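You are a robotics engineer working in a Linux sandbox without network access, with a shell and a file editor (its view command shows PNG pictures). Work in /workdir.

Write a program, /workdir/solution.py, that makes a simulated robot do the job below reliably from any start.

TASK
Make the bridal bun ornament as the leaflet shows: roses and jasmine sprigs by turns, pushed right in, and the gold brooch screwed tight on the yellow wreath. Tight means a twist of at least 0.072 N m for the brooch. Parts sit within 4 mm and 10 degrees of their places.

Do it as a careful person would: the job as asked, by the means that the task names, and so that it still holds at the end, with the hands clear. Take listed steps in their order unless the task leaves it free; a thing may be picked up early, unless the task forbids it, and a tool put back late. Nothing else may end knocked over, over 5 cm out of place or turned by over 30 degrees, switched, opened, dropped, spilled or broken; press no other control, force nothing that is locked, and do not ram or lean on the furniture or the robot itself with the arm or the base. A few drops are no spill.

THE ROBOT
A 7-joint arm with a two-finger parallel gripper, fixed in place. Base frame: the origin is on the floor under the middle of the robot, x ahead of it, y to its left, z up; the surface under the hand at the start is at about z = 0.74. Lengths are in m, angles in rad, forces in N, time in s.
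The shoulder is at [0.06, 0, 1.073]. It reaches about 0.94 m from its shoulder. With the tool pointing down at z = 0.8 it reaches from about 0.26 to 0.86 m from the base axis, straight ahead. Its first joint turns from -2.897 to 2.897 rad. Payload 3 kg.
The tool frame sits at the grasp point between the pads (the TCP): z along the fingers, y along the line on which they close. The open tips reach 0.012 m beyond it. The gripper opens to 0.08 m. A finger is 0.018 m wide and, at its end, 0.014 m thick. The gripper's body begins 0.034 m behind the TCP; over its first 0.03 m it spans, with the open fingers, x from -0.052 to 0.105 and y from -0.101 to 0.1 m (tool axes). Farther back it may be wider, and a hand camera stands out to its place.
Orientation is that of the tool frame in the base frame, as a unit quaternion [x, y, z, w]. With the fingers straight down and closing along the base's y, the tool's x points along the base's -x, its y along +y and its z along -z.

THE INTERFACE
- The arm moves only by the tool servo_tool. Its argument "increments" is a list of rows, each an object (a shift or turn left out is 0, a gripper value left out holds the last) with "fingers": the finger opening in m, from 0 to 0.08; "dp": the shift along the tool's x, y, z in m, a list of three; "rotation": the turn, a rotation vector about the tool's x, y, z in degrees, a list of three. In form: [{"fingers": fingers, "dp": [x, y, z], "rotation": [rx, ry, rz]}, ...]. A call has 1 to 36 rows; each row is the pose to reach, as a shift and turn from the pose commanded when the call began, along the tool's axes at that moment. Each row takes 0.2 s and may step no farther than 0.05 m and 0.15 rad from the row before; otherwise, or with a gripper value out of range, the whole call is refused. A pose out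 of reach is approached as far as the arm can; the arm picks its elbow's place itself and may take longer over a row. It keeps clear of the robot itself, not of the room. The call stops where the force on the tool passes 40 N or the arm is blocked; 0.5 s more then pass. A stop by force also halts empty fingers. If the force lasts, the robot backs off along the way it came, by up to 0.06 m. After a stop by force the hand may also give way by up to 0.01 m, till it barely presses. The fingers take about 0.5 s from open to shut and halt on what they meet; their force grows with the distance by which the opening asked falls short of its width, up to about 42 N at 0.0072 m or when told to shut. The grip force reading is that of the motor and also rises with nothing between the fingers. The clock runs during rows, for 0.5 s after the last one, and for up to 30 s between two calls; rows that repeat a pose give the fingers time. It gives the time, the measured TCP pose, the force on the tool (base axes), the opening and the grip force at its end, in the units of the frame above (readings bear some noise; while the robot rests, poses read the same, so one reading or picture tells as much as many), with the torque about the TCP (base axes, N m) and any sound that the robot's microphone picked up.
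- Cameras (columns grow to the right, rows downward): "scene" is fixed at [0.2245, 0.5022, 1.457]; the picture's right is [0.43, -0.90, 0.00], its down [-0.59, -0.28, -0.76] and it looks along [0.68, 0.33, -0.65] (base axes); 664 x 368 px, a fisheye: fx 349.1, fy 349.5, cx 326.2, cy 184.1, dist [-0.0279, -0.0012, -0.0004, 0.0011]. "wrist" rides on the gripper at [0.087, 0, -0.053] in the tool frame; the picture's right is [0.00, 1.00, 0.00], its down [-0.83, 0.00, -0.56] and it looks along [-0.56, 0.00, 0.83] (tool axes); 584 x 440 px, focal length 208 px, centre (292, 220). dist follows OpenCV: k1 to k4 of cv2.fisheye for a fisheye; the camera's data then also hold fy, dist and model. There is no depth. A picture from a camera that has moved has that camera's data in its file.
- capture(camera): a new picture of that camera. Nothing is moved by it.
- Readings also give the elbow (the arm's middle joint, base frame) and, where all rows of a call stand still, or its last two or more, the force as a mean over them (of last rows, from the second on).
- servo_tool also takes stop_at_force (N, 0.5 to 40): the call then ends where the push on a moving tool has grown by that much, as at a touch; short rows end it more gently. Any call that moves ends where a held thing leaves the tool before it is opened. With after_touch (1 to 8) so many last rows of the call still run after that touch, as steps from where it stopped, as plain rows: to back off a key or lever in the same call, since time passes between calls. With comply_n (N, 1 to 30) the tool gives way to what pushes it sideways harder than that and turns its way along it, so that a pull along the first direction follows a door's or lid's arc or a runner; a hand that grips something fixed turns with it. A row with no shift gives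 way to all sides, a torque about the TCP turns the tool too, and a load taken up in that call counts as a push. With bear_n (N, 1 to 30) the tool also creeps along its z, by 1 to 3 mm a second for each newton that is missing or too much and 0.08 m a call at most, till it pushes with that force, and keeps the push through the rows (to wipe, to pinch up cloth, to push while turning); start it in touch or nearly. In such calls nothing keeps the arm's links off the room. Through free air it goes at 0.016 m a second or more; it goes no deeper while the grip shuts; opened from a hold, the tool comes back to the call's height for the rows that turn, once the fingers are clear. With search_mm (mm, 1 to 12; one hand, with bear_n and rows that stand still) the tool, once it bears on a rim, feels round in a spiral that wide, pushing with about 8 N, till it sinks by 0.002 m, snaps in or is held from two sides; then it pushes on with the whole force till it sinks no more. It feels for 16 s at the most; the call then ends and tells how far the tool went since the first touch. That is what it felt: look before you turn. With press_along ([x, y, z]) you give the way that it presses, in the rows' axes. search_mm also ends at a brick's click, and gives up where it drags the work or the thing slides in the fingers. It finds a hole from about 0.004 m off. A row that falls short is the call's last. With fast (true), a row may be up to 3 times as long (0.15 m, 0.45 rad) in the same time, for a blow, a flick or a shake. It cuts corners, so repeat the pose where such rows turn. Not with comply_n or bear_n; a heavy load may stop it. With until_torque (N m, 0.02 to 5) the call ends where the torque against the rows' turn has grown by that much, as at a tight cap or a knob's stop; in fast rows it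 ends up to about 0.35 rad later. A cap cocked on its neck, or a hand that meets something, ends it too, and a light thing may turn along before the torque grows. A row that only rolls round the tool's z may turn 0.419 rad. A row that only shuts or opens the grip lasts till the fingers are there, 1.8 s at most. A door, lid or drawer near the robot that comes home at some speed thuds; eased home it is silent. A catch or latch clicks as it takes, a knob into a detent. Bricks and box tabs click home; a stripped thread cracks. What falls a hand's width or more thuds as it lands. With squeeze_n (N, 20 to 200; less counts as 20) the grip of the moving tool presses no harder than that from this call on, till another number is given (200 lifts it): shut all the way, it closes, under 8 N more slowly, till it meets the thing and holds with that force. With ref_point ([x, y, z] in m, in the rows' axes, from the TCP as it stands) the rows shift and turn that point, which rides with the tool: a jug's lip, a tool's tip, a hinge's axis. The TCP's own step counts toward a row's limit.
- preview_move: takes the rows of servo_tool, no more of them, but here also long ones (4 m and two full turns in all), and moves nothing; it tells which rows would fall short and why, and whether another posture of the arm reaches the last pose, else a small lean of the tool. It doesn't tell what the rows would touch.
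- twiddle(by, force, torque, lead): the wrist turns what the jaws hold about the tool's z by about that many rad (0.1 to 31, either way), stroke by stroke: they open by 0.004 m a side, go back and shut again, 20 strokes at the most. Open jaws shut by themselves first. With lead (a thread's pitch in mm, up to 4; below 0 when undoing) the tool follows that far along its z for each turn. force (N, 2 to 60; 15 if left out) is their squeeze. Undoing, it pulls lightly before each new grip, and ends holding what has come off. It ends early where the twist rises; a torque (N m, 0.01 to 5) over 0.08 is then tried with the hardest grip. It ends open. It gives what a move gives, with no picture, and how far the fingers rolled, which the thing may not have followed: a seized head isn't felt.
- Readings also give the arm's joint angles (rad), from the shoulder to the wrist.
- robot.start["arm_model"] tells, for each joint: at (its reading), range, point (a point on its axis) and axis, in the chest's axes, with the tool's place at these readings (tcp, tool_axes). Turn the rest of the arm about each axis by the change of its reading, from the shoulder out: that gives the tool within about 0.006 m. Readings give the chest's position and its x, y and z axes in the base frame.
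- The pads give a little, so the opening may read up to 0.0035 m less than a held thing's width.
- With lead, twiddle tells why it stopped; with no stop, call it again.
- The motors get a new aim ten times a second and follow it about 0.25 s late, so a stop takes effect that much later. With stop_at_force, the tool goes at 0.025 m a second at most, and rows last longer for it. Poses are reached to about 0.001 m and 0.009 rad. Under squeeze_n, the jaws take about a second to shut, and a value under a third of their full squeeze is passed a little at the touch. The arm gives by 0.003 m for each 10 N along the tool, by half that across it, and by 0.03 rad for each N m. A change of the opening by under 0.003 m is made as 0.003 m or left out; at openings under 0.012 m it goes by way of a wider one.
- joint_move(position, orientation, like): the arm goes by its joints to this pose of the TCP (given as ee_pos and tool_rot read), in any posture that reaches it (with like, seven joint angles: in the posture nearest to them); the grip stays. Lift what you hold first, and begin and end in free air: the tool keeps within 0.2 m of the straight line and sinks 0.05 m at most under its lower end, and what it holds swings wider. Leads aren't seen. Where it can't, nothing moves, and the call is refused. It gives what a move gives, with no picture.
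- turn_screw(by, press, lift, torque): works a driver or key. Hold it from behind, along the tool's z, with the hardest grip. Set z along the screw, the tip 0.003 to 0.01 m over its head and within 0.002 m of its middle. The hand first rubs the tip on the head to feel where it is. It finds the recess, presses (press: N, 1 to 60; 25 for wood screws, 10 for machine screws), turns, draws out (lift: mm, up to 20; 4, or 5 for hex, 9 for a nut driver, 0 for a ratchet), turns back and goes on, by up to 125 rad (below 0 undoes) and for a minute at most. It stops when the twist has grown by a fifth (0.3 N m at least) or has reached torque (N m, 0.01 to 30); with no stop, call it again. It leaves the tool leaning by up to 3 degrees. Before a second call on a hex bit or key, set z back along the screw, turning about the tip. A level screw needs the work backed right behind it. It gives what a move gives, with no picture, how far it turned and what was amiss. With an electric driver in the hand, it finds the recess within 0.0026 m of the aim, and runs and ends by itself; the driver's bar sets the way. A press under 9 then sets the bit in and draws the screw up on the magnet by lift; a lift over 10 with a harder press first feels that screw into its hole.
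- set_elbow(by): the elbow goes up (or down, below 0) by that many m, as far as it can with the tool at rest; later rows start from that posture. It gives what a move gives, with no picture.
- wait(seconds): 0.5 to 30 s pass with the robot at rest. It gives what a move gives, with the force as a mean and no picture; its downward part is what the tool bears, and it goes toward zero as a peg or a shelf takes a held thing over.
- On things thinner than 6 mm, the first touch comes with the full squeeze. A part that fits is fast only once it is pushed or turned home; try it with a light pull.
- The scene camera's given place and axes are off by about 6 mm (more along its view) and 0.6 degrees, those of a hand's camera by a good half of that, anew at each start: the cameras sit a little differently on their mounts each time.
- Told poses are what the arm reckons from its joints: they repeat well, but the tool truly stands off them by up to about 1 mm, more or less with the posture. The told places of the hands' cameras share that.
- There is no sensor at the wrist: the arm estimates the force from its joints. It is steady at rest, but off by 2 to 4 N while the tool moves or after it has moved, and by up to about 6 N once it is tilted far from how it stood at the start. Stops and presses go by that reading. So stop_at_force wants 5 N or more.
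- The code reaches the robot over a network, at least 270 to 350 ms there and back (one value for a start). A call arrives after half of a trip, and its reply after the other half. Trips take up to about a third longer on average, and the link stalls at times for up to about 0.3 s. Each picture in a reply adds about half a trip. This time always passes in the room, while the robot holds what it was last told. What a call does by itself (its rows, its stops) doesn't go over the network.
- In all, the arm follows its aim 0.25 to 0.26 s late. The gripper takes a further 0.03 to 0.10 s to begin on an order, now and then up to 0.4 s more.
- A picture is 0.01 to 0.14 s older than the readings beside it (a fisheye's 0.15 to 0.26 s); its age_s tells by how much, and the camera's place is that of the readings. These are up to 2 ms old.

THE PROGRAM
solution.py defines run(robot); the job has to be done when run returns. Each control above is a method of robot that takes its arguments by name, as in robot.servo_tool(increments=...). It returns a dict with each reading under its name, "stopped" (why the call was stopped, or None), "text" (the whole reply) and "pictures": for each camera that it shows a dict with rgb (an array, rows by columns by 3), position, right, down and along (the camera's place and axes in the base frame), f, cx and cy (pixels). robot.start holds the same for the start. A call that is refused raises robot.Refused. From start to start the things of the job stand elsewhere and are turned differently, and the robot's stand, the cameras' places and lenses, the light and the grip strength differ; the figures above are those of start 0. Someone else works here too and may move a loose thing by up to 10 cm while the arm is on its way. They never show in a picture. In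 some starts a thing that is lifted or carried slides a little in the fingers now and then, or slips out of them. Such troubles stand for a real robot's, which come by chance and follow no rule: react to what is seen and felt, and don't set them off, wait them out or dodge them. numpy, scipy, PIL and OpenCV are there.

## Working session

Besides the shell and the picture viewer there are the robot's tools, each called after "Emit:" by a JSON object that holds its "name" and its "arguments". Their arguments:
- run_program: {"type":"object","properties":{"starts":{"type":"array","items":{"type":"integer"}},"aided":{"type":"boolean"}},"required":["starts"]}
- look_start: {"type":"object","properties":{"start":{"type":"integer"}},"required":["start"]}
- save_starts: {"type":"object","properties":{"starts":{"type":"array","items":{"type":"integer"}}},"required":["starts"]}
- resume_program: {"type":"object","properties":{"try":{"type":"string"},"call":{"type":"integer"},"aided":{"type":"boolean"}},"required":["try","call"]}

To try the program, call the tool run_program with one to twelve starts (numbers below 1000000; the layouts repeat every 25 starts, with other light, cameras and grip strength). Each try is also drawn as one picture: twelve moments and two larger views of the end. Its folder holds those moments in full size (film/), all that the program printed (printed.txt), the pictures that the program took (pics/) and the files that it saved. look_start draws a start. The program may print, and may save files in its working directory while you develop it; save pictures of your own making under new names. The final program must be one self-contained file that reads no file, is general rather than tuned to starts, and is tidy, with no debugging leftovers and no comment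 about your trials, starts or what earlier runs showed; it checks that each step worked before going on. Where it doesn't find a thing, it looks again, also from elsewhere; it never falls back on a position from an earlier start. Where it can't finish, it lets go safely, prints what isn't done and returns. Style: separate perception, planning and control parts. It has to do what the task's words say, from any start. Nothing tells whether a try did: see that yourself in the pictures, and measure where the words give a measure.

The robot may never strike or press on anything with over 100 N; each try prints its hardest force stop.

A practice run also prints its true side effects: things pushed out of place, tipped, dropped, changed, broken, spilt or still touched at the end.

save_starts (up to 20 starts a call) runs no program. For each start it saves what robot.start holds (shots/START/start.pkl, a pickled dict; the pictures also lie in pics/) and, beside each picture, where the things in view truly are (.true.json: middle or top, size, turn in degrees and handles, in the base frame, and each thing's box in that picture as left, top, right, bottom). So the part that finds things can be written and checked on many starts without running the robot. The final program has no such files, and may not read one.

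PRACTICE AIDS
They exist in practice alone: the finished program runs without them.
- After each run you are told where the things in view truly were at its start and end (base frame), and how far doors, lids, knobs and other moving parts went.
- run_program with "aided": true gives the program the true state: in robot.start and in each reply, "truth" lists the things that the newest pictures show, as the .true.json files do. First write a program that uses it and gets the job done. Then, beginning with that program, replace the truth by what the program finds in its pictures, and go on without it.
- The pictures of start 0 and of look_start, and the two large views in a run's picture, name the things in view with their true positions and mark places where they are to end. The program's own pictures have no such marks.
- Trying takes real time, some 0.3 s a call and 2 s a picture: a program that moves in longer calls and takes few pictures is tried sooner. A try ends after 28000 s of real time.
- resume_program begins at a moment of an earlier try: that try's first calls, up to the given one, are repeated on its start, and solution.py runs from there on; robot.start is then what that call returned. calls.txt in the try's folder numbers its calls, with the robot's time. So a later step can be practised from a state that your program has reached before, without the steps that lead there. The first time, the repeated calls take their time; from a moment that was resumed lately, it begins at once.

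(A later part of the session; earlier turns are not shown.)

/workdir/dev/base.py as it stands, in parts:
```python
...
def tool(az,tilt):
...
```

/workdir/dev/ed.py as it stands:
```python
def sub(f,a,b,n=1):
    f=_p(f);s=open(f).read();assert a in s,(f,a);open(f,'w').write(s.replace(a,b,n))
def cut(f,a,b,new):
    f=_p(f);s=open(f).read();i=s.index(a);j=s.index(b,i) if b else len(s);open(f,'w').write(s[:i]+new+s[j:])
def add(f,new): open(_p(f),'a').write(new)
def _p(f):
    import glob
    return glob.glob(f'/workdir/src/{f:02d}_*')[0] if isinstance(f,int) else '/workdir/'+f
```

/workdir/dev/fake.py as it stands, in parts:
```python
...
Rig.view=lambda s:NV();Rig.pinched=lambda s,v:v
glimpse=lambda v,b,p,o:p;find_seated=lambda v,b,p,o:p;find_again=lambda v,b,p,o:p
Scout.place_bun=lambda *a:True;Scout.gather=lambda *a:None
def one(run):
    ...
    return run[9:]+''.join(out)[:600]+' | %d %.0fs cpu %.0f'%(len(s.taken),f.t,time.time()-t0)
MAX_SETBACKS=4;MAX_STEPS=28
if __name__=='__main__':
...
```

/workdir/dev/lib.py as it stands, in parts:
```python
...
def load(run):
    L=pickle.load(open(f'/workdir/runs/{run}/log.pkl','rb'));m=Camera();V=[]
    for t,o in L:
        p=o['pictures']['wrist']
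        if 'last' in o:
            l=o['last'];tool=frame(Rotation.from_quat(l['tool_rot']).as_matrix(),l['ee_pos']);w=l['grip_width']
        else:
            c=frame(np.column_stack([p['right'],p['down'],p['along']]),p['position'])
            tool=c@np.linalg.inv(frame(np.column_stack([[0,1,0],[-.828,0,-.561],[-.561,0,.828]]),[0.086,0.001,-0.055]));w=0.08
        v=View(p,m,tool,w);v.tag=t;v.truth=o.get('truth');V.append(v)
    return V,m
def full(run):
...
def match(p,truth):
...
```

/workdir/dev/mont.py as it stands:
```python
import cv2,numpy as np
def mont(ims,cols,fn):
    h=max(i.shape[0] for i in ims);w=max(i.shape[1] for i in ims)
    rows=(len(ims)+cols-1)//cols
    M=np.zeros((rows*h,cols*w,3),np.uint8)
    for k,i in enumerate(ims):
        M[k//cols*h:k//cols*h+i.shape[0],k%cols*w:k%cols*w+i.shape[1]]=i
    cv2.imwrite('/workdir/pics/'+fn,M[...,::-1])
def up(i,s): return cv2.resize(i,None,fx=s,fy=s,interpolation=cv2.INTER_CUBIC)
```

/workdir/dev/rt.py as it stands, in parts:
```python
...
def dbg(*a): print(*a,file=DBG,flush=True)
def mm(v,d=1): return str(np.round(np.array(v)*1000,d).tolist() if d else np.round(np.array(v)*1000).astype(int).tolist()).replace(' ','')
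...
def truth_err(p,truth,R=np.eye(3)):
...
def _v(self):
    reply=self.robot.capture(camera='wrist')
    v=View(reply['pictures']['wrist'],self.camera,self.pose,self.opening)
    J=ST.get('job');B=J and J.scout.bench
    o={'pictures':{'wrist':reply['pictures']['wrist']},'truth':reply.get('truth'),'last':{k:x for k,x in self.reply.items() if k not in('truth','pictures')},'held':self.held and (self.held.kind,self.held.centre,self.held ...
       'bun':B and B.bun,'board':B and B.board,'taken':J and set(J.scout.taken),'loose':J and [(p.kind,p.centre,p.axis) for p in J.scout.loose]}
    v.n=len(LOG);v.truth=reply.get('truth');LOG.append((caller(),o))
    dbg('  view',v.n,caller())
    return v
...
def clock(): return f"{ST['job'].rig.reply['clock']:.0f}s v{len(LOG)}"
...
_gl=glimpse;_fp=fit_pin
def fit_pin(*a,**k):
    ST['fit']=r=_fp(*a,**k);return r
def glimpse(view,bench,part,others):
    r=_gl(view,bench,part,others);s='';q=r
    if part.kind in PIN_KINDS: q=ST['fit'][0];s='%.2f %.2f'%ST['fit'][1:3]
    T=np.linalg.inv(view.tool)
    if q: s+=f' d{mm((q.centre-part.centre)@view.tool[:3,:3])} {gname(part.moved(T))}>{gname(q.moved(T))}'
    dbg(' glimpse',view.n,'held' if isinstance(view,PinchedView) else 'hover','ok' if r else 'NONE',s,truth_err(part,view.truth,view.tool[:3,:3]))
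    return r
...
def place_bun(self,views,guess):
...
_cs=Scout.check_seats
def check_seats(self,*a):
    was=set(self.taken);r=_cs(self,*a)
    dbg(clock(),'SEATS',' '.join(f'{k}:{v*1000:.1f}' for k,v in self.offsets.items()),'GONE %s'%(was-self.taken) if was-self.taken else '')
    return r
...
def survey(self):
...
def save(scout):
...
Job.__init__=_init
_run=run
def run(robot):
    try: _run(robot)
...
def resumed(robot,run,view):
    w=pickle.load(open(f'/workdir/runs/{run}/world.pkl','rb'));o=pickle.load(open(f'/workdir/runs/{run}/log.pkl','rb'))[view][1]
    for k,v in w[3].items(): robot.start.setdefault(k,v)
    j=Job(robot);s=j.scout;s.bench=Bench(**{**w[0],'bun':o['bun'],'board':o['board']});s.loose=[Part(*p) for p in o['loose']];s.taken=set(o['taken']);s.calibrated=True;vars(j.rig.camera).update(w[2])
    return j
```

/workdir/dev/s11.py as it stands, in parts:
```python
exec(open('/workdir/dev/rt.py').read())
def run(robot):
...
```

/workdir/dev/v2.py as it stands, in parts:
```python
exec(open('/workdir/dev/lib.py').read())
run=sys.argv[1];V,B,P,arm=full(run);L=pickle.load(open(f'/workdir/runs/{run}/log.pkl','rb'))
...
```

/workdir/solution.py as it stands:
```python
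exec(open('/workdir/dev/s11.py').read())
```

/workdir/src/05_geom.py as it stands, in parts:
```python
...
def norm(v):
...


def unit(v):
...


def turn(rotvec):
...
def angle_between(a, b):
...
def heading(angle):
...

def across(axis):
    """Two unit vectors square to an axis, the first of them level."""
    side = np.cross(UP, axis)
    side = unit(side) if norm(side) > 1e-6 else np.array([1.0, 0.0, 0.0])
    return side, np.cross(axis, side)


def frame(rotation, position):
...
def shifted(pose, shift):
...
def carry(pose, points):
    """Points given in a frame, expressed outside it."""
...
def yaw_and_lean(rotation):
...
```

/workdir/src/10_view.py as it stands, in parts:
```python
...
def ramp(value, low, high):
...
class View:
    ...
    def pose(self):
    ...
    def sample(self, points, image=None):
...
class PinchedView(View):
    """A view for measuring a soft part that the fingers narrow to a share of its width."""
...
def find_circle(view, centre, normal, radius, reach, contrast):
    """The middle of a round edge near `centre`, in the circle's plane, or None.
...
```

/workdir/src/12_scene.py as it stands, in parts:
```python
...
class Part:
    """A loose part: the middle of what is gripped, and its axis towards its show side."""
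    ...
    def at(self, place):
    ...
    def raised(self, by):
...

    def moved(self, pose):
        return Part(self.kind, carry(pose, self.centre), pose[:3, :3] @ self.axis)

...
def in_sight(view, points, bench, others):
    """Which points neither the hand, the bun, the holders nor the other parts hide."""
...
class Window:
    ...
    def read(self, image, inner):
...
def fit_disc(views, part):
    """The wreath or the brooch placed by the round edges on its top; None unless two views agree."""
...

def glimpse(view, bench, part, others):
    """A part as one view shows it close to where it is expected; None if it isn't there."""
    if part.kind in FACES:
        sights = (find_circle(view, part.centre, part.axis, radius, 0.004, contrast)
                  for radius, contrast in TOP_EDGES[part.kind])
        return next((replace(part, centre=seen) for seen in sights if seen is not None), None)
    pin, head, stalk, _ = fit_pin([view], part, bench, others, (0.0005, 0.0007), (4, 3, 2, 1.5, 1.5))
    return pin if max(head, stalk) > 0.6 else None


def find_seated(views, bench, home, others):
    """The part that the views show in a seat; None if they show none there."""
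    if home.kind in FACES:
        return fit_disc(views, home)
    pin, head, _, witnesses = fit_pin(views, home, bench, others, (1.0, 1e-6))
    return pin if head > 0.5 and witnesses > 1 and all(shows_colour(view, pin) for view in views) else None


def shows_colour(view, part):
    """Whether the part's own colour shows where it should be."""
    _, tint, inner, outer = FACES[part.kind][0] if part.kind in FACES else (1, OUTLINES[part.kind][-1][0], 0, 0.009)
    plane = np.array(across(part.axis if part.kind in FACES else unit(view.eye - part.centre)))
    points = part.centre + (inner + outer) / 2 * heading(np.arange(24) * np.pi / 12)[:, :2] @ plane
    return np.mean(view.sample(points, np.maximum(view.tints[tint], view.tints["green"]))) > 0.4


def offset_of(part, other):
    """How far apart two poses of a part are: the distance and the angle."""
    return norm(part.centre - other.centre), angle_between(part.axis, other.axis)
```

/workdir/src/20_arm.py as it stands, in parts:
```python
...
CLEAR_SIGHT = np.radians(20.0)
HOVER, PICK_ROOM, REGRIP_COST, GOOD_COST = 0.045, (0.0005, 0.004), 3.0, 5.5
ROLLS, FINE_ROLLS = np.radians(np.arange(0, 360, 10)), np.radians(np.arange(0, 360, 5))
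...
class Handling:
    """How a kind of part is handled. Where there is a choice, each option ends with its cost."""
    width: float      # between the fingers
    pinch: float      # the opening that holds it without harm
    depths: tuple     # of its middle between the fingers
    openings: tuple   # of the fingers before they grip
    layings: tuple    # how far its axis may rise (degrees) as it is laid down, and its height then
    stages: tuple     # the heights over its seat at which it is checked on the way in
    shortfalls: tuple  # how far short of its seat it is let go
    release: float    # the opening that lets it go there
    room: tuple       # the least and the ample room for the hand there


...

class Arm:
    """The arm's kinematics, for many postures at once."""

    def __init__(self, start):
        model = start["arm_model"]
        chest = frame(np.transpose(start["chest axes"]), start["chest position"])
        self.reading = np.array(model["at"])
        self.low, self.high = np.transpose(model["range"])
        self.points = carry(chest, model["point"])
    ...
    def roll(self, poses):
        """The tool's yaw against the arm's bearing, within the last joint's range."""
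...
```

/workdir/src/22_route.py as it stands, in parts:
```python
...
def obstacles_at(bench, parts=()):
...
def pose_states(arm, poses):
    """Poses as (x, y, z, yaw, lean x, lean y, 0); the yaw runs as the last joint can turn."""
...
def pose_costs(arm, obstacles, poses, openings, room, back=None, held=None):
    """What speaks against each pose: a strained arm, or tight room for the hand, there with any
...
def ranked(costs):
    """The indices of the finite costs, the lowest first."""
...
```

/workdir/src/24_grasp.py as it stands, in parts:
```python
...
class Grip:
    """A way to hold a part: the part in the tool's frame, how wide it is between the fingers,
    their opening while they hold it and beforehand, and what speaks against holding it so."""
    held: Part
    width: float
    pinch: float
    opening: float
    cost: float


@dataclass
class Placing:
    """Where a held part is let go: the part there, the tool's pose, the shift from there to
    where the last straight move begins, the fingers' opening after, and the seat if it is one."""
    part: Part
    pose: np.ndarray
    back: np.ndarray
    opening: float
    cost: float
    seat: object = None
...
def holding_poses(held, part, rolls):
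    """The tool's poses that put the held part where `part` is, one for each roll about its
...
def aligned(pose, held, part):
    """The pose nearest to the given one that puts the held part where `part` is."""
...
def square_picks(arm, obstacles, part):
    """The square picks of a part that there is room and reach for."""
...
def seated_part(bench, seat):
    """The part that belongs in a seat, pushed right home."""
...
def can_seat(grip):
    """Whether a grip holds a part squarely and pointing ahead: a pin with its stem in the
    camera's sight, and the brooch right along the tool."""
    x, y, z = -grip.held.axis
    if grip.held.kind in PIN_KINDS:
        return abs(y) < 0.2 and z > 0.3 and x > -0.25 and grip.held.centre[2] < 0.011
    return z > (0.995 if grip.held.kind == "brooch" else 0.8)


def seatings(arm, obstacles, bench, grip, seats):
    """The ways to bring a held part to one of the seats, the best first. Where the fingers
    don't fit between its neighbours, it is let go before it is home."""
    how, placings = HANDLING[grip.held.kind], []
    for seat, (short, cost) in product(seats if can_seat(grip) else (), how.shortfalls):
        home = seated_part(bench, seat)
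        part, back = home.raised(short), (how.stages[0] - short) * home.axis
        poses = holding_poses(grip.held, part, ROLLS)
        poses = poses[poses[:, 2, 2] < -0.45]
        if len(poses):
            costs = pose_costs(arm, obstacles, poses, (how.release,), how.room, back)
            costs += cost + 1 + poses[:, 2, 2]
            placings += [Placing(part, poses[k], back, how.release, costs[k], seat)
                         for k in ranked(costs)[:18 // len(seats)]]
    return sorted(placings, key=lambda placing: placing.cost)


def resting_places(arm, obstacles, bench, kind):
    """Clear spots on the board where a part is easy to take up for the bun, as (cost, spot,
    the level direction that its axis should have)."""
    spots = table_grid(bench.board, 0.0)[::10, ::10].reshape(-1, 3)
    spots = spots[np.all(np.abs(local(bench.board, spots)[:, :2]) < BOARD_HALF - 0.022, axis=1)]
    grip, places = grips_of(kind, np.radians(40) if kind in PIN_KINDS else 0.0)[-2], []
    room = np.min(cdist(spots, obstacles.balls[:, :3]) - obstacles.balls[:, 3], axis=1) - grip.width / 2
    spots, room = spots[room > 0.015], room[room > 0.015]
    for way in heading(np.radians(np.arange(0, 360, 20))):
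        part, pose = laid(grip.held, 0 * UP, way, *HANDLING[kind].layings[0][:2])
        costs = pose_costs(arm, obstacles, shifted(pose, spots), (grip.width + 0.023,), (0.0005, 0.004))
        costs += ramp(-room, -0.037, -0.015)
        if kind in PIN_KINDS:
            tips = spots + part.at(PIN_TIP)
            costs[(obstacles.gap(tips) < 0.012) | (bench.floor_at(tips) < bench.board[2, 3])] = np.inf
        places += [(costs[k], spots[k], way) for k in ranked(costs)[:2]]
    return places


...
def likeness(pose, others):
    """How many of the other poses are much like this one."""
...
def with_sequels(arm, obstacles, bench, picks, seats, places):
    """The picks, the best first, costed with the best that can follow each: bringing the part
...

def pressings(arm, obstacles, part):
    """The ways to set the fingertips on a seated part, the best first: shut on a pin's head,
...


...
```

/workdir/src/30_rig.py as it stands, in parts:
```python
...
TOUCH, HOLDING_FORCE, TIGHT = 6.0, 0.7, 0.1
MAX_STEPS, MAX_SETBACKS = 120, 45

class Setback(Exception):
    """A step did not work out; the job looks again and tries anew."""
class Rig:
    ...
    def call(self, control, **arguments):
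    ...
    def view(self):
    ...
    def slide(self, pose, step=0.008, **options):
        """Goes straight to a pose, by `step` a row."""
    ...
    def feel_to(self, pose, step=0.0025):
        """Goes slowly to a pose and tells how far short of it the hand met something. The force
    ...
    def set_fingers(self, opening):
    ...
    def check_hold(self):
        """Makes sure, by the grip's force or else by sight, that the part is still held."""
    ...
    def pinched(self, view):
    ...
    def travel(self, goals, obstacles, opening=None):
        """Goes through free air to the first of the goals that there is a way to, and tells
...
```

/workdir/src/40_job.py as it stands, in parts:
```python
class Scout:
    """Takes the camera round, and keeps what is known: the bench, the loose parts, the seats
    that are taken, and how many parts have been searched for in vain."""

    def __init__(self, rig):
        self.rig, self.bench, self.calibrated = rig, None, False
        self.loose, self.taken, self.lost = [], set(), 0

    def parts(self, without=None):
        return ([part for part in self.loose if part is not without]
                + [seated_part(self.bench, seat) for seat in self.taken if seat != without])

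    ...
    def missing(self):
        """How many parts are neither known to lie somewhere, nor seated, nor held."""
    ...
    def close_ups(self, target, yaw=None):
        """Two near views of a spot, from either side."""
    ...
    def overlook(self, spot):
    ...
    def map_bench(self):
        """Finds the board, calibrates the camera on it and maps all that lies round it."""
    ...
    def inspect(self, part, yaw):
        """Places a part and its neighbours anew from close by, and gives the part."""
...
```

```bash
cd /workdir && python - <<'E'
exec(open('dev/ed.py').read())
# ---- perception
cut(12,"def glimpse(","def shows_colour",'''def glimpse(view, bench, part, others, rises=(0.0,)):
    """A part as one view shows it close to where it is expected, a pin also if it has risen
    along its axis by about one of `rises`; None if it isn't there."""
    if part.kind in FACES:
        sights = (find_circle(view, part.centre, part.axis, radius, 0.004, contrast)
                  for radius, contrast in TOP_EDGES[part.kind])
        return next((replace(part, centre=seen) for seen in sights if seen is not None), None)
    fits = [fit_pin([view], part.raised(rise), bench, others, (0.0005, 0.0007), (4, 3, 2, 1.5, 1.5))
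            for rise in rises]
    pin, head, stalk, _ = max(fits, key=lambda fit: fit[1] + fit[2])
    return pin if max(head, stalk) > 0.6 else None


def find_seated(views, bench, home, others):
    """The part that the views show in a seat, right home or not; None if they show none there."""
    for part in map(home.raised, (0.0, 0.007, 0.014, 0.021)):
        if part.kind in FACES:
            part = fit_disc(views, part)
        else:
            part, head, _, witnesses = fit_pin(views, part, bench, others, (1.0, 1e-6))
            if head < 0.6 or witnesses < 2 or not all(shows_colour(view, part) for view in views):
                continue
        if part is not None and norm(np.cross(part.centre - home.centre, home.axis)) < 0.008:
            return part
    return None


''')
sub(12,'''    def moved(self, pose):''','''    def height_over(self, other):
        return float((self.centre - other.centre) @ other.axis)

    def moved(self, pose):''')
# ---- planning
cut(20,"    stages: tuple","class Arm",'''    hover: float      # the height over its seat from which it goes straight in
    engaged: float    # the height under which the seat guides it
    probe: float      # the height at which that is checked
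    shortfalls: tuple  # how far short of its seat it is let go
    release: float    # the opening that lets it go there
    room: tuple       # the least and the ample room for the hand there


PIN_HANDLING = Handling(
    width=0.027, pinch=0.0205, depths=((0.004, 0.0), (0.0065, 0.25), (0.009, 1.2)),
    openings=((0.037, 0.0), (0.032, 0.5)),
    layings=((0, 0.015, 0.1), (15, 0.0155, 0.0), (-10, 0.0155, 0.3), (-20, 0.0155, 1.5), (30, 0.023, 1.0),
             (50, 0.034, 3.0), (-48, 0.015, 4.0), (-90, 0.012, 6.0)),
    hover=0.036, engaged=0.0232, probe=0.016, shortfalls=((0.003, 0.0), (0.008, 0.5), (0.012, 1.2)),
    release=0.032, room=(0.002, 0.007))
HANDLING = {
    "rose": PIN_HANDLING,
    "jasmine": PIN_HANDLING,
    "wreath": Handling(
        width=0.057, pinch=0.049, depths=((0.004, 0.0),), openings=((0.07, 0.0), (0.063, 0.5)),
        layings=((90, 0.014, 0.0),), hover=0.05, engaged=0.0175, probe=0.014, shortfalls=((0.014, 0.0),),
        release=0.0595, room=(-0.004, 0.002)),
    "brooch": Handling(
        width=0.0315, pinch=0.028, depths=((0.002, 0.0),), openings=((0.045, 0.0), (0.038, 0.5)),
        layings=((90, 0.021, 0.0),), hover=0.035, engaged=0.0095, probe=0.004, shortfalls=((0.004, 0.0),),
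        release=0.048, room=(0.0, 0.007))}


''')
sub(24,'''    return z > (0.995 if grip.held.kind == "brooch" else 0.8)''','''    return x < 0.05 and z > (0.995 if grip.held.kind == "brooch" else 0.8)''')
sub(24,'''a pin with its stem in the
    camera's sight, and the brooch right along the tool."""''','''a pin with its stem and the
    wreath with its face in the camera's sight, and the brooch right along the tool."""''')
cut(24,"def seatings(","def resting_places",'''def sight_costs(obstacles, poses, point):
    """What speaks against each pose in that something comes between the camera and a point
    of the tool's frame."""
    sight = np.linspace(point, CAMERA_ON_TOOL, 30)[3:]
    gaps = obstacles.gap(sight @ poses[:, :3, :3].swapaxes(1, 2) + poses[:, None, :3, 3]).min(1)
    return np.where(gaps > 0.002, 2.0 * ramp(-gaps, -0.009, -0.002), np.inf)


def seatings(arm, obstacles, bench, grip, seats):
    """The ways to bring a held part to one of the seats, the best first. Where the fingers
    don't fit between its neighbours, it is let go before it is home."""
    how, placings = HANDLING[grip.held.kind], []
    for seat in seats if can_seat(grip) else ():
        home = seated_part(bench, seat)
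        poses = holding_poses(grip.held, home, ROLLS)
        poses = poses[poses[:, 2, 2] < -0.45]
        doubts = 1 + poses[:, 2, 2]
        if home.kind in PIN_KINDS:
            doubts += sight_costs(obstacles, shifted(poses, how.probe * home.axis), grip.held.at(-0.014))
        poses, doubts = poses[np.isfinite(doubts)], doubts[np.isfinite(doubts)]
        for short, cost in how.shortfalls:
            ends, back = shifted(poses, short * home.axis), (how.hover - short) * home.axis
            costs = cost + doubts + pose_costs(arm, obstacles, ends, (how.release,), how.room, back)
            placings += [Placing(home.raised(short), ends[k], back, how.release, costs[k], seat)
                         for k in ranked(costs)[:18 // len(seats)]]
    return sorted(placings, key=lambda placing: placing.cost)


''')
cut(24,"def pressings(","",'''def finishings(arm, obstacles, home, height):
    """The ways to get at a part that sits `height` over its home: with shut fingertips on a
    pin's head, with the fingertips astride the post on the wreath, and round the brooch."""
    if home.kind in PIN_KINDS:
        depth, opening, slants = FINGERTIP + HEAD_TOP, 0.0, (0, -10, 10, -20, 20)
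    elif home.kind == "wreath":
        depth, opening, slants = FINGERTIP, 0.012, (0, -10)
    else:
        depth, opening, slants = 0.002 + height, HANDLING["brooch"].release, (0,)
    placings, back = [], (0.014 + max(height, 0.01)) * home.axis
    for slant in np.radians(slants):
        poses = holding_poses(Part(home.kind, depth * UP, -turn([0, slant, 0]) @ UP), home, ROLLS)
        costs = pose_costs(arm, obstacles, poses, (opening,), (0.0, 0.007), back) + 8 * abs(slant)
        placings += [Placing(home, poses[k], back, opening, costs[k]) for k in ranked(costs)]
    return placings


def hemmed_in(arm, bench, part):
    """Whether a loose part lies so near the bun that the pins in it will leave no good grip."""
    if norm(part.centre - bench.bun[:3, 3]) > 0.17:
        return False
    obstacles = obstacles_at(bench, [seated_part(bench, seat) for seat in range(10)])
    return all(pick.cost > REGRIP_COST for pick in square_picks(arm, obstacles, part))


def in_order(arm, pose, options, tried):
    """Picks or placings in the order of their cost, with the way there and the wrist's turn
    added; one that is like a pose already tried comes late."""
    def effort(option):
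        start, end = pose_states(arm, np.array([pose, option.pose]))
        return (option.cost + 0.15 * abs(end[3] - start[3]) + 2 * norm(end[:3] - start[:3])
                + RETRY_COST * likeness(option.pose, tried))
    return sorted(options, key=effort)
''')
sub(20,"HOVER, PICK_ROOM, REGRIP_COST, GOOD_COST = 0.045, (0.0005, 0.004), 3.0, 5.5","HOVER, PICK_ROOM = 0.045, (0.0005, 0.004)\nRETRY_COST, REGRIP_COST, GOOD_COST = 2.0, 3.0, 5.5")
sub(24,'''    cost: float

    def way(self):
        return np.array([shifted(self.pose, share * HOVER * UP) for share in (1.0, 0.5, 0.0)])''','''    cost: float

    @property
    def opening(self):
        return self.grip.opening

    def undone(self):
        """The placing that puts the part back."""
        return Placing(self.part, self.pose, HOVER * UP, self.opening, 20.0)

    def way(self):
        return self.undone().way()''')
# ---- scout
sub(40,"self.loose, self.taken, self.lost = [], set(), 0","self.loose, self.taken, self.lost = [], {}, 0")
sub(40,'''the seats
    that are taken, and how''','''the seats
    that are taken with the height of the part over its home, and how''')
sub(40,"[seated_part(self.bench, seat) for seat in self.taken if seat != without])","[seated_part(self.bench, seat).raised(height)\n                   for seat, height in self.taken.items() if seat != without])")
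cut(40,"    def check_seats(","",'''    def sight_bun(self, yaw=None):
        """Places the bun anew from close by, and gives the views."""
        views = self.close_ups(carry(self.bench.bun, PLATE_HEIGHT * UP), yaw)
        if not self.place_bun(views, self.bench.bun):
            self.lost = -1
            raise Setback("the bun is not where it was")
        return views

    def check_seats(self):
        """Measures how far in each seated part is. A seat whose part doesn't show, from a
        second side either, counts as free again. Gives the views."""
        unseen, yaw = list(self.taken), None
        for _ in range(2):
            views = self.sight_bun(yaw)
            for seat in list(unseen):
                home = seated_part(self.bench, seat)
                covered = seat == "wreath" and "brooch" in self.taken
                seen = home if covered else find_seated(views, self.bench, home, self.parts(seat))
                if seen is not None:
                    self.taken[seat] = seen.height_over(home)
                    unseen.remove(seat)
            if not unseen:
                break
            yaw = yaw_and_lean(self.rig.pose[:3, :3])[0] - np.copysign(1.2, self.rig.arm.roll(self.rig.pose))
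        for seat in unseen:
            del self.taken[seat]
        return views


class Job:
    """The steps of the job."""

    def __init__(self, robot):
        self.rig = Rig(robot)
        self.scout = Scout(self.rig)
        self.pick = None
        self.tried, self.judged, self.finished = [], [], []
        self.tight = False

    def free_seats(self, kind):
        return [seat for seat in SEATS[kind] if seat not in self.scout.taken]

    def unfinished_seats(self):
        """The taken seats whose part isn't right home."""
        return [seat for seat, height in self.scout.taken.items()
                if height > RIGHT_HOME or (seat == "brooch" and not self.tight)]

    def resting_places(self, kind):
        """Where a part can be laid down and stays easy to grip once all pins are in."""
        scout = self.scout
        pins = [seated_part(scout.bench, seat) for seat in range(10)]
        return resting_places(self.rig.arm, obstacles_at(scout.bench, scout.parts() + pins), scout.bench, kind)

    def plan(self, parts, seats):
        """The picks for the easiest of the parts; makeshift grips only come in where no square
        one is good, and a pick like one that has failed comes late."""
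        arm, scout = self.rig.arm, self.scout
        places, plans = self.resting_places(parts[0].kind), []
        for picks_of in (square_picks, makeshift_picks) if parts[0].kind in PIN_KINDS else (square_picks,):
            for part in parts:
                obstacles = scout.obstacles(part)
                picks = [replace(pick, cost=pick.cost + RETRY_COST * likeness(pick.pose, self.tried))
                         for pick in picks_of(arm, obstacles, part)]
                plans += with_sequels(arm, obstacles, scout.bench, picks, seats, places)
                plans.sort(key=lambda pick: pick.cost)
                if plans and (picks_of is makeshift_picks or plans[0].cost < RETRY_COST):
                    break
            if plans and plans[0].cost < GOOD_COST:
                break
            parts = [plans[0].part] if plans else parts
        return [pick for pick in plans if pick.part is plans[0].part][:16]

    def go_to(self, options):
        """Goes to where the last straight move of the best reachable pick or placing begins;
        empty fingers are set for it first."""
        rig = self.rig
        if not options:
            raise Setback("there is no room for the hand")
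        options = in_order(rig.arm, rig.pose, options, self.tried)
        if rig.grip is None:
            rig.set_fingers(options[0].opening)
            options = [option for option in options if option.opening == options[0].opening]
        try:
            options = [options[rig.travel([option.way() for option in options], self.scout.obstacles())]]
        finally:
            self.tried.append(options[0].pose)
        return options[0]

    def take(self, picks):
        """Grips a part and lifts it."""
        rig, scout = self.rig, self.scout
        self.pick = pick = self.go_to(picks)
        seen = glimpse(rig.view(), scout.bench, pick.part, scout.parts(pick.part))
        if seen is None or norm(seen.centre - pick.part.centre) > 0.003:
            raise Setback(f"the {pick.part.kind} has moved")
        try:
            if rig.feel_to(pick.pose) > 0.004:
                raise Setback("the hand met something on its way down")
            rig.set_fingers(pick.grip.pinch)
            held = pick.part.moved(np.linalg.inv(rig.pose))
            held.centre[1] = pick.grip.held.centre[1]
            rig.grip = replace(pick.grip, held=held)
        finally:
            rig.slide(pick.way()[0])
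        rig.check_hold()
        scout.loose.remove(pick.part)

    def sight_held(self, rises=(0.0,)):
        """Where the held part truly is; it mustn't have swung in the fingers."""
        rig, scout = self.rig, self.scout
        rig.check_hold()
        expected = rig.held.moved(rig.pose)
        seen = glimpse(rig.pinched(rig.view()), scout.bench, expected, scout.parts(), rises)
        if seen is None or angle_between(seen.axis, expected.axis) > 0.17:
            raise Setback(f"the {expected.kind} has slid in the fingers")
        return seen

    def let_go(self, placing):
        rig = self.rig
        rig.grip = None
        rig.set_fingers(max(placing.opening, rig.opening))
        rig.slide(shifted(placing.way()[0], 0.01 * unit(placing.back)))

    def lay_down(self):
        """Lays the held part in a clear spot, or else back where it was."""
        rig, scout = self.rig, self.scout
        try:
            placing = self.go_to(layings(rig.arm, scout.obstacles(), rig.grip, self.resting_places(rig.held.kind))[:40])
        except Setback:
            if rig.grip is None:
                raise
            placing = self.go_to([self.pick.undone()])
        rig.feel_to(placing.pose, 0.003)
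        scout.loose.append(placing.part)
        self.let_go(placing)

    def bring_home(self, placing):
        """Takes the held part into its seat, as far as the fingers can go or can push it, and
        tells how far over its home it may still be."""
        rig, how = self.rig, HANDLING[placing.part.kind]
        home = seated_part(self.scout.bench, placing.seat)
        rig.grip.held = self.sight_held().moved(np.linalg.inv(rig.pose))
        placing.pose = aligned(placing.pose, rig.held, placing.part)
        try:
            rig.slide(aligned(placing.pose, rig.held, home.raised(how.engaged + 0.007)))
            rig.feel_to(aligned(placing.pose, rig.held, home.raised(how.probe)), 0.002)
            height = self.sight_held((0.0, 0.0025, 0.005, 0.008)).height_over(home)
            if height > how.engaged:
                raise Setback(f"the {home.kind} does not go in")
        except Setback:
            rig.slide(placing.way()[0], 0.004)
            raise
        if home.kind in PIN_KINDS and height < how.probe + 0.0025:
            rig.feel_to(placing.pose, 0.002)
        return height

    def screw_tight(self):
        """Turns the brooch down the post till it twice resists the twist that counts as tight."""
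        rig, firm = self.rig, 0
        rig.grip = None
        for _ in range(7):
            rig.call("twiddle", by=15, force=15, torque=TIGHT, lead=1.0)
            firm = firm + 1 if "torque asked for" in rig.stopped else 0
            if firm == 2:
                break
        self.tight = firm == 2

    def fit(self, seats):
        """Sets the held part in one of the seats, if it is held well enough for that."""
        rig, scout = self.rig, self.scout
        placings = seatings(rig.arm, scout.obstacles(), scout.bench, rig.grip, seats)
        if placings:
            best = in_order(rig.arm, rig.pose, placings, self.tried)[0]
            scout.sight_bun(yaw_and_lean(best.pose[:3, :3])[0])
            placing = self.go_to(seatings(rig.arm, scout.obstacles(), scout.bench, rig.grip, seats))
            scout.taken[placing.seat] = self.bring_home(placing)
            self.tried, self.finished = [], [seat for seat in self.finished if seat != placing.seat]
            if placing.seat == "brooch":
                self.screw_tight()
            self.let_go(placing)
            if placing.part.kind not in PIN_KINDS:
                scout.check_seats()

    def finish(self, seat):
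        """Pushes a seated part right in with the fingertips, harder each time that it is needed,
        or screws the brooch on further; then looks how it sits."""
        rig, scout = self.rig, self.scout
        home = seated_part(scout.bench, seat)
        placing = self.go_to(finishings(rig.arm, scout.obstacles(seat), home, scout.taken[seat]))
        force, beyond = PRESSES[self.finished.count(seat)]
        self.finished.append(seat)
        if seat == "brooch":
            rig.feel_to(placing.pose)
            self.screw_tight()
        else:
            rig.slide(shifted(placing.pose, -beyond * home.axis), 0.002, stop_at_force=force)
        scout.taken[seat] = 0.0
        rig.slide(placing.way()[0])
        scout.check_seats()

    def advance(self, parts, seats):
        """Takes the easiest of the parts and, if the grip allows, sets it in one of the seats.
        Tells whether any of them can be gripped."""
        picks = self.plan(parts, seats) if parts else []
        if picks:
            part = self.scout.inspect(picks[0].part, yaw_and_lean(picks[0].pose[:3, :3])[0])
            self.take(self.plan([part], seats))
            self.fit(seats)
        return bool(picks)

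    def clear_round_bun(self):
        """Takes up a part that the pins would hem in; tells whether there was one."""
        scout = self.scout
        for part in list(scout.loose):
            if all(norm(part.centre - spot) > 0.01 for spot in self.judged):
                seats = self.free_seats("rose") if part.kind == "rose" else ()
                moved = hemmed_in(self.rig.arm, scout.bench, part) and self.advance([part], seats)
                self.judged.append(part.centre)
                if moved:
                    return True
        return False

    def add_part(self):
        """Takes up the next part in the leaflet's order, or else a pin that lies in its way;
        tells whether there was one."""
        scout = self.scout
        for kind in filter(self.free_seats, SEATS):
            wanted = [part for part in scout.loose if part.kind == kind]
            in_the_way = [pin for pin in scout.loose if pin.kind in PIN_KINDS and pin.kind != kind
                          and any(norm(pin.centre - part.centre) < 0.06 for part in wanted)]
            if kind == "brooch" and "wreath" not in scout.taken:
                break
            if self.advance(wanted, self.free_seats(kind)) or self.advance(in_the_way, ()):
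                return True
        return False

    def step(self):
        """Does the next thing that is to be done; tells whether there was one."""
        scout = self.scout
        unfinished = [seat for seat in self.unfinished_seats() if self.finished.count(seat) < len(PRESSES)]
        if not scout.calibrated:
            scout.map_bench()
        elif scout.missing() > scout.lost:
            scout.survey()
        elif self.rig.grip:
            self.lay_down()
        elif unfinished:
            self.finish(unfinished[0])
        else:
            return self.clear_round_bun() or self.add_part()
        return True

    def work(self):
        setbacks = 0
        for _ in range(MAX_STEPS):
            try:
                if not self.step():
                    break
            except Setback as setback:
                print(f"Trying again: {setback}.")
                setbacks += 1
                if setbacks > MAX_SETBACKS:
                    break

    def leave(self):
        """Lays down what is still held, takes the hand clear and tells what isn't done."""
        rig, scout = self.rig, self.scout
        with suppress(Setback):
            if rig.grip:
                self.lay_down()
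            if scout.bench:
                scout.overlook(scout.bench.bun[:3, 3])
        undone = [f"{len(self.free_seats(kind))} x {kind} not fitted" for kind in filter(self.free_seats, SEATS)]
        undone += [f"a {seated_part(scout.bench, seat).kind} not right home" for seat in self.unfinished_seats()]
        print(f"Not done: {', '.join(undone)}." if undone else "The ornament is finished.")


def run(robot):
    job = Job(robot)
    job.work()
    job.leave()
''')
sub(30,"MAX_STEPS, MAX_SETBACKS = 120, 45","""MAX_STEPS, MAX_SETBACKS = 130, 35

# A part counts as right home under this height. Till then it is pressed, each time with more force
# (N) and aiming farther beyond its home (m), as the arm gives.
RIGHT_HOME, PRESSES = 0.0025, ((10.0, 0.002), (18.0, 0.0035), (28.0, 0.006))""")
# dev hooks
sub('dev/rt.py',"def glimpse(view,bench,part,others):\n    r=_gl(view,bench,part,others);s='';q=r\n    if part.kind in PIN_KINDS: q=ST['fit'][0];s='%.2f %.2f'%ST['fit'][1:3]","def glimpse(view,bench,part,others,*a):\n    ST['fit']=[];r=_gl(view,bench,part,others,*a);s='';q=r\n    if part.kind in PIN_KINDS: f=max(ST['fit'],key=lambda f:f[1]+f[2]);q=f[0];s='%.2f %.2f'%f[1:3]+(' ('+' '.join('%.1f:%.2f'%(g[0].height_over(part)*1000,g[1]+g[2]) for g in ST['fit'])+')' if len(ST['fit'])>1 else '')")
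sub('dev/rt.py',"ST['fit']=r=_fp(*a,**k);return r","r=_fp(*a,**k);ST.setdefault('fit',[]).append(r);return r")
sub('dev/rt.py',"self.offsets.items()),'GONE %s'%(was-self.taken) if was-self.taken else '')","self.taken.items()),'GONE %s'%(was-set(self.taken)) if was-set(self.taken) else '')")
sub('dev/rt.py',"J and set(J.scout.taken)","J and dict(J.scout.taken)")
sub('dev/rt.py',"s.taken=set(o['taken'])","s.taken=dict.fromkeys(o['taken'],0.) if isinstance(o['taken'],set) else o['taken']")
sub('dev/rt.py',"_run=run\n","_run=run;MAX_SETBACKS=9;MAX_STEPS=60\n")
add('dev/rt.py','''def go_on(robot,run,view):
    j=resumed(robot,run,view)
    try: j.work();j.leave()
    finally: save(j.scout);dbg(clock(),'END real',round(time.time()-T0),'cpu',round(time.process_time()),'taken',len(j.scout.taken),'tight',j.tight)
''')
sub('dev/fake.py',"glimpse=lambda v,b,p,o:p","glimpse=lambda v,b,p,*o:p")
sub('dev/fake.py',"MAX_STEPS=28","MAX_STEPS=60")
E
awk '$2>516 && $2<530' runs/029_start4/calls.txt; time OMP_NUM_THREADS=1 python dev/fake.py 11 22
```

```text
221 516.9 s servo_tool
222 519.2 s servo_tool
223 519.5 s capture
224 521.6 s servo_tool
225 521.9 s capture
11 r15 j7 r1>8(60,0.3) r2>6(60,0.4) r1>2(40,0.1) r3>4(60,0.7) r6 r1>0(40,0.6) j0>1(-10,0.3) j0>5(10,0.3) j1>9(20,0.8) j3 j3 j4 j3 j3 j4 j3 j4 j4 j3 j3 j4 j3 j3 j3 j4 j4 j4 j5 | 8 1052s cpu 192
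22 r3>2(50,0.3) r7 r1>4(50,0.4) r3 r1>6(45,0.2) r4 r1>0(45,0.7) r9 r1>8(45,0.1) j0>5(0,0.3) j0>9(10,0.5) j6 j4 j3>1(35,1.8) j8 j4 j4 j4 j4 j4 j4 j4 j4 j4 j4 j4 j5 j5 j5 j5 | 8 1020s cpu 185
real	3m12.611s
user	6m6.444s
sys	0m6.175s
```

```bash
cd /workdir && python - <<'E'
exec(open('dev/ed.py').read())
cut(12,"def glimpse(","def find_seated",'''def glimpse(view, bench, part, others):
    """A part as one view shows it close to where it is expected; None if it isn't there."""
    if part.kind in FACES:
        sights = (find_circle(view, part.centre, part.axis, radius, 0.004, contrast)
                  for radius, contrast in TOP_EDGES[part.kind])
        return next((replace(part, centre=seen) for seen in sights if seen is not None), None)
    pin, head, stalk, _ = fit_pin([view], part, bench, others, (0.0005, 0.0007), (4, 3, 2, 1.5, 1.5))
    return pin if max(head, stalk) > 0.6 else None


def slide_between(before, after, held, bench, others):
    """How far a held pin has slid back along its axis from one view to the next, told by the
    pattern of its head and calyx; None if that pattern isn't found again."""
    side = unit(np.cross(held.axis, CAMERA_ON_TOOL - held.centre))
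    places, widths = np.meshgrid(np.arange(-0.022, HEAD_TOP + 0.002, 0.0007), np.linspace(-0.8, 0.8, 17))
    radii = np.interp(places, *np.transpose([ring for _, profile in OUTLINES[held.kind] for ring in profile]))
    skin = (held.at(places) + (radii * widths)[..., None] * side).reshape(-1, 3)
    skin = skin[in_sight(before, carry(before.tool, skin), bench, others)]
    slides, asides = np.reshape(np.meshgrid(np.arange(-0.003, 0.014, 0.0004), np.linspace(-0.002, 0.002, 9)), (2, -1))
    tries = carry(after.tool, skin + (np.outer(slides, held.axis) + np.outer(asides, side))[:, None])
    weights = in_sight(after, tries, bench, others)[..., None]

    def pattern(view, points):
        shades = np.sqrt(view.sample(points)) * weights
        mean = shades.sum(1, keepdims=True) / np.maximum(weights.sum(1, keepdims=True), 1)
        return unit((shades - weights * mean).reshape(len(tries), -1))

    likeness = np.sum(pattern(before, carry(before.tool, skin)) * pattern(after, tries), axis=1)
    likeness[weights.sum((1, 2)) < 150] = 0.0
    return slides[likeness.argmax()] if likeness.max() > 0.5 else None


''')
E
cat > dev/t10.py <<'E'
exec(open('/workdir/dev/lib.py').read())
import inspect
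src=open('/workdir/src/12_scene.py').read();i=src.index('def slide_between');exec(src[i:src.index('def find_seated')].replace("return slides[likeness.argmax()] if likeness.max() > 0.5 else None","k=likeness.argmax();return slides[k],likeness[k],likeness[np.abs(slides-slides[k])>.0025].max()"))
run='029_start4';V,B,P,arm=full(run);L=pickle.load(open(f'/workdir/runs/{run}/log.pkl','rb'))
for a,b in [(k,k+2) for k in (12,19,28,37,44,53,65,74,85,91,115,157,234,276,294)]+[(19,22),(65,68),(74,75),(80,81),(199,200)]:
    o=L[a][1];h=Part(*L[a+1][1]['held']);Bk=replace(B,bun=o['bun']);oth=[seated_part(Bk,s) for s in o['taken']]
    t0=time.time();r=slide_between(PinchedView(V[a],V[a].opening/.027),PinchedView(V[b],V[b].opening/.027),h,Bk,oth)
    e=[match(h.moved(V[k].tool),V[k].truth)[0]@h.moved(V[k].tool).axis for k in (a,b)]
    print(a,b,h.kind,'slide %.1f corr %.2f next %.2f'%(r[0]*1000,*r[1:]),'true %.1f'%(e[0]-e[1]),'%.1fs'%(time.time()-t0))
E
python dev/t10.py
```

```text
12 14 rose slide 0.6 corr 0.94 next 0.82 true 0.4 1.0s
19 21 rose slide 0.6 corr 0.97 next 0.80 true 0.4 0.7s
28 30 rose slide 0.6 corr 0.97 next 0.68 true -0.0 0.8s
37 39 rose slide -1.0 corr 0.95 next 0.85 true -1.8 0.8s
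44 46 rose slide 0.6 corr 0.84 next 0.46 true 0.1 0.7s
53 55 rose slide -3.0 corr 0.00 next 0.00 true -0.3 0.3s
65 67 rose slide -0.2 corr 0.97 next 0.65 true 0.9 0.7s
74 76 jasmine slide 5.4 corr 0.94 next 0.55 true 5.9 0.8s
85 87 jasmine slide 7.0 corr 0.80 next 0.31 true 6.8 0.7s
91 93 jasmine slide 6.6 corr 0.75 next 0.30 true 6.5 0.7s
115 117 jasmine slide 7.4 corr 0.58 next 0.42 true 7.2 0.7s
157 159 jasmine slide 10.6 corr 0.70 next 0.34 true 10.3 0.7s
234 236 jasmine slide 8.2 corr 0.61 next 0.51 true 7.6 0.8s
276 278 jasmine slide 10.2 corr 0.66 next 0.49 true 10.7 0.9s
294 296 jasmine slide 5.4 corr 0.70 next 0.60 true 5.4 0.8s
19 22 rose slide 0.6 corr 0.94 next 0.72 true 0.4 0.8s
65 68 rose slide -0.6 corr 0.90 next 0.56 true 0.8 0.9s
74 75 jasmine slide -0.2 corr 0.97 next 0.55 true 0.3 0.7s
80 81 jasmine slide 0.6 corr 0.94 next 0.73 true 0.6 0.8s
199 200 jasmine slide 0.2 corr 0.95 next 0.72 true 0.6 0.8s
```

```bash
cd /workdir && python - <<'E'
exec(open('dev/ed.py').read())
sub(12,'''    places, widths = np.meshgrid(np.arange(-0.022, HEAD_TOP + 0.002, 0.0007), np.linspace(-0.8, 0.8, 17))
''','''    places, angles = grid_of(np.arange(-0.022, HEAD_TOP + 0.001, 0.0007), np.linspace(0.6, np.pi - 0.6, 17))
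''')
sub(12,'''    skin = (held.at(places) + (radii * widths)[..., None] * side).reshape(-1, 3)
''','''    skin = held.at(places) + radii[:, None] * heading(angles) @ [side, np.cross(side, held.axis), held.axis]
''')
sub(12,"np.reshape(np.meshgrid(np.arange(-0.003, 0.014, 0.0004), np.linspace(-0.002, 0.002, 9)), (2, -1))","grid_of(np.arange(-0.003, 0.012, 0.0004), np.linspace(-0.002, 0.002, 9))")
sub(5,"def across(",'''def grid_of(*values):
    """All combinations of the values, as one array for each."""
    return np.reshape(np.meshgrid(*values), (len(values), -1))


def across(''')
sub(24,"    return np.where(gaps > 0.002, 2.0 * ramp(-gaps, -0.009, -0.002), np.inf)","    return np.where(gaps > 0.0, 1.5 * ramp(-gaps, -0.01, 0.0), np.inf)")
sub(24,"grip.held.at(-0.014))\n","grip.held.centre)\n            doubts += sight_costs(obstacles, shifted(poses, how.hover * home.axis), grip.held.at(-0.026))\n")
sub(20,"hover=0.036, engaged=0.0232, probe=0.016","hover=0.045, engaged=0.0233, probe=0.0165")
cut(40,"    def sight_held(","    def let_go",'''    def sight_held(self):
        """Measures how the part lies in the fingers, and gives the view."""
        rig, scout = self.rig, self.scout
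        rig.check_hold()
        view, expected = rig.pinched(rig.view()), rig.held.moved(rig.pose)
        seen = glimpse(view, scout.bench, expected, scout.parts())
        if seen is None or norm(seen.centre - expected.centre) > 0.005 or seen.axis @ expected.axis < np.cos(0.17):
            raise Setback(f"the {expected.kind} has slid in the fingers")
        rig.grip.held = seen.moved(np.linalg.inv(rig.pose))
        return view

''')
cut(40,"    def bring_home(","    def screw_tight",'''    def bring_home(self, placing):
        """Takes the held part into its seat and tells how far over its home it may still be. A
        pin that fits tightly slides back in the light grip; it is left standing in its eyelet."""
        rig, scout, how = self.rig, self.scout, HANDLING[placing.part.kind]
        home, before = seated_part(scout.bench, placing.seat), self.sight_held()
        placing.pose = aligned(placing.pose, rig.held, placing.part)
        try:
            rig.feel_to(aligned(placing.pose, rig.held, home.raised(how.engaged + 0.008)), 0.004)
            rig.feel_to(aligned(placing.pose, rig.held, home.raised(how.probe)), 0.002)
            if home.kind in PIN_KINDS:
                slid = slide_between(before, rig.pinched(rig.view()), rig.held, scout.bench, scout.parts())
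            else:
                slid = self.sight_held() and 0.0
            height = np.inf if slid is None else rig.held.moved(rig.pose).height_over(home) + slid
            if height > how.engaged:
                raise Setback(f"the {home.kind} does not go in")
        except Setback:
            rig.slide(placing.way()[0], 0.004)
            raise
        if how.probe > placing.part.height_over(home) + 0.001 and slid < 0.0023:
            rig.feel_to(placing.pose, 0.002)
        return height

''')
sub(40,"rig.slide(shifted(placing.way()[0], 0.01 * unit(placing.back)))","rig.slide(placing.way()[0])")
cut(12,"def offset_of","","")
cut('dev/rt.py',"def glimpse(","    T=np",'''_sb=slide_between
def slide_between(a,b,h,*o):
    r=_sb(a,b,h,*o);dbg(' slide',b.n,r if r is None else mm(r),truth_err(h.moved(b.tool),b.truth,b.tool[:3,:3]));return r
def glimpse(view,bench,part,others):
    r=_gl(view,bench,part,others);s='';q=r
    if part.kind in PIN_KINDS: f=ST['fit'][-1];q=f[0];s='%.2f %.2f'%f[1:3]
''')
sub('dev/fake.py',"glimpse=lambda","slide_between=lambda *a:0.;glimpse=lambda")
E
python dev/t10.py | cut -d' ' -f1,5,7,9,11 | tr '\n' ';'; echo "exec(open('/workdir/dev/rt.py').read());run=lambda r:go_on(r,'029_start4',71)" > solution.py; (OMP_NUM_THREADS=1 python dev/fake.py 11 > /tmp/f.txt 2>&1; OMP_NUM_THREADS=1 python dev/fake.py 22 >> /tmp/f.txt 2>&1 ) &
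```

```text
12 0.2 0.96 0.50 0.4;19 0.6 0.98 0.63 0.4;28 0.6 0.97 0.63 -0.0;37 -1.8 0.96 0.51 -1.8;44 0.2 0.76 0.49 0.1;53 -3.0 0.00 0.00 -0.3;65 -0.2 0.96 0.59 0.9;74 5.0 0.94 0.56 5.9;85 6.6 0.82 0.41 6.8;91 5.8 0.73 0.40 6.5;115 7.0 0.69 0.42 7.2;157 9.8 0.66 0.40 10.3;234 7.4 0.78 0.56 7.6;276 9.8 0.67 0.51 10.7;294 5.0 0.77 0.65 5.4;19 0.6 0.97 0.63 0.4;65 -0.2 0.89 0.49 0.8;74 -0.2 0.97 0.57 0.3;80 1.0 0.92 0.81 0.6;199 0.2 0.91 0.81 0.6;
```

Emit:
{"name": "resume_program", "arguments": {"try": "029_start4", "call": 225, "aided": true}}

```text
start 4: the program ran to its end; ended at 1322 s after 288 calls; force stops 0; side effects: none; picture: runs/033_start4/film.png
truly, at the start (base frame, m): rose pin middle [0.579, 0.29, 0.765], turned -174.0 degrees; jasmine sprig middle [0.523, 0.411, 0.765], turned 149.0 degrees; rose pin middle [0.359, 0.483, 0.765], turned -105.0 degrees; jasmine sprig middle [0.425, 0.694, 0.765], turned 156.0 degrees; rose pin middle [0.155, 0.803, 0.764], turned 176.0 degrees; jasmine sprig middle [0.364, 0.782, 0.757], turned 154.0 degrees; rose pin middle [0.688, 0.386, 0.765], turned -138.0 degrees; jasmine sprig middle [0.544, 0.366, 0.765], turned -118.0 degrees; rose pin middle [0.419, 0.347, 0.749], turned 2.0 degrees; jasmine sprig middle [0.441, 0.311, 0.766], turned 112.0 degrees; crown wreath middle [0.248, 0.739, 0.768], turned -45.0 degrees; brooch middle [0.634, 0.354, 0.771], turned 135.0 degrees; bun pad middle [0.45, 0.552, 0.793], turned -45.0 degrees; bun board middle [0.443, 0.544, 0.759], turned -45.0 degrees
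truly, at the end (base frame, m): rose pin middle [0.432, 0.508, 0.81], turned -22.0 degrees; jasmine sprig middle [0.415, 0.581, 0.812], turned 155.0 degrees; rose pin middle [0.403, 0.554, 0.81], turned -62.0 degrees; jasmine sprig middle [0.468, 0.593, 0.81], turned 94.0 degrees; rose pin middle [0.485, 0.52, 0.81], turned 175.0 degrees; jasmine sprig middle [0.46, 0.506, 0.81], turned 132.0 degrees; rose pin middle [0.489, 0.575, 0.81], turned 151.0 degrees; jasmine sprig middle [0.495, 0.547, 0.812], turned -170.0 degrees; rose pin middle [0.439, 0.596, 0.81], turned -162.0 degrees; jasmine sprig middle [0.41, 0.527, 0.811], turned -10.0 degrees; crown wreath middle [0.449, 0.55, 0.821], turned -106.0 degrees; brooch middle [0.45, 0.551, 0.836], turned 58.0 degrees; bun pad middle [0.45, 0.551, 0.793], turned -41.0 degrees; bun board middle [0.443, 0.544, 0.759], turned -45.0 degrees; bun ornament leaflet middle [0.651, 0.717, 0.873], turned -47.0 degrees
The ornament is finished.
```

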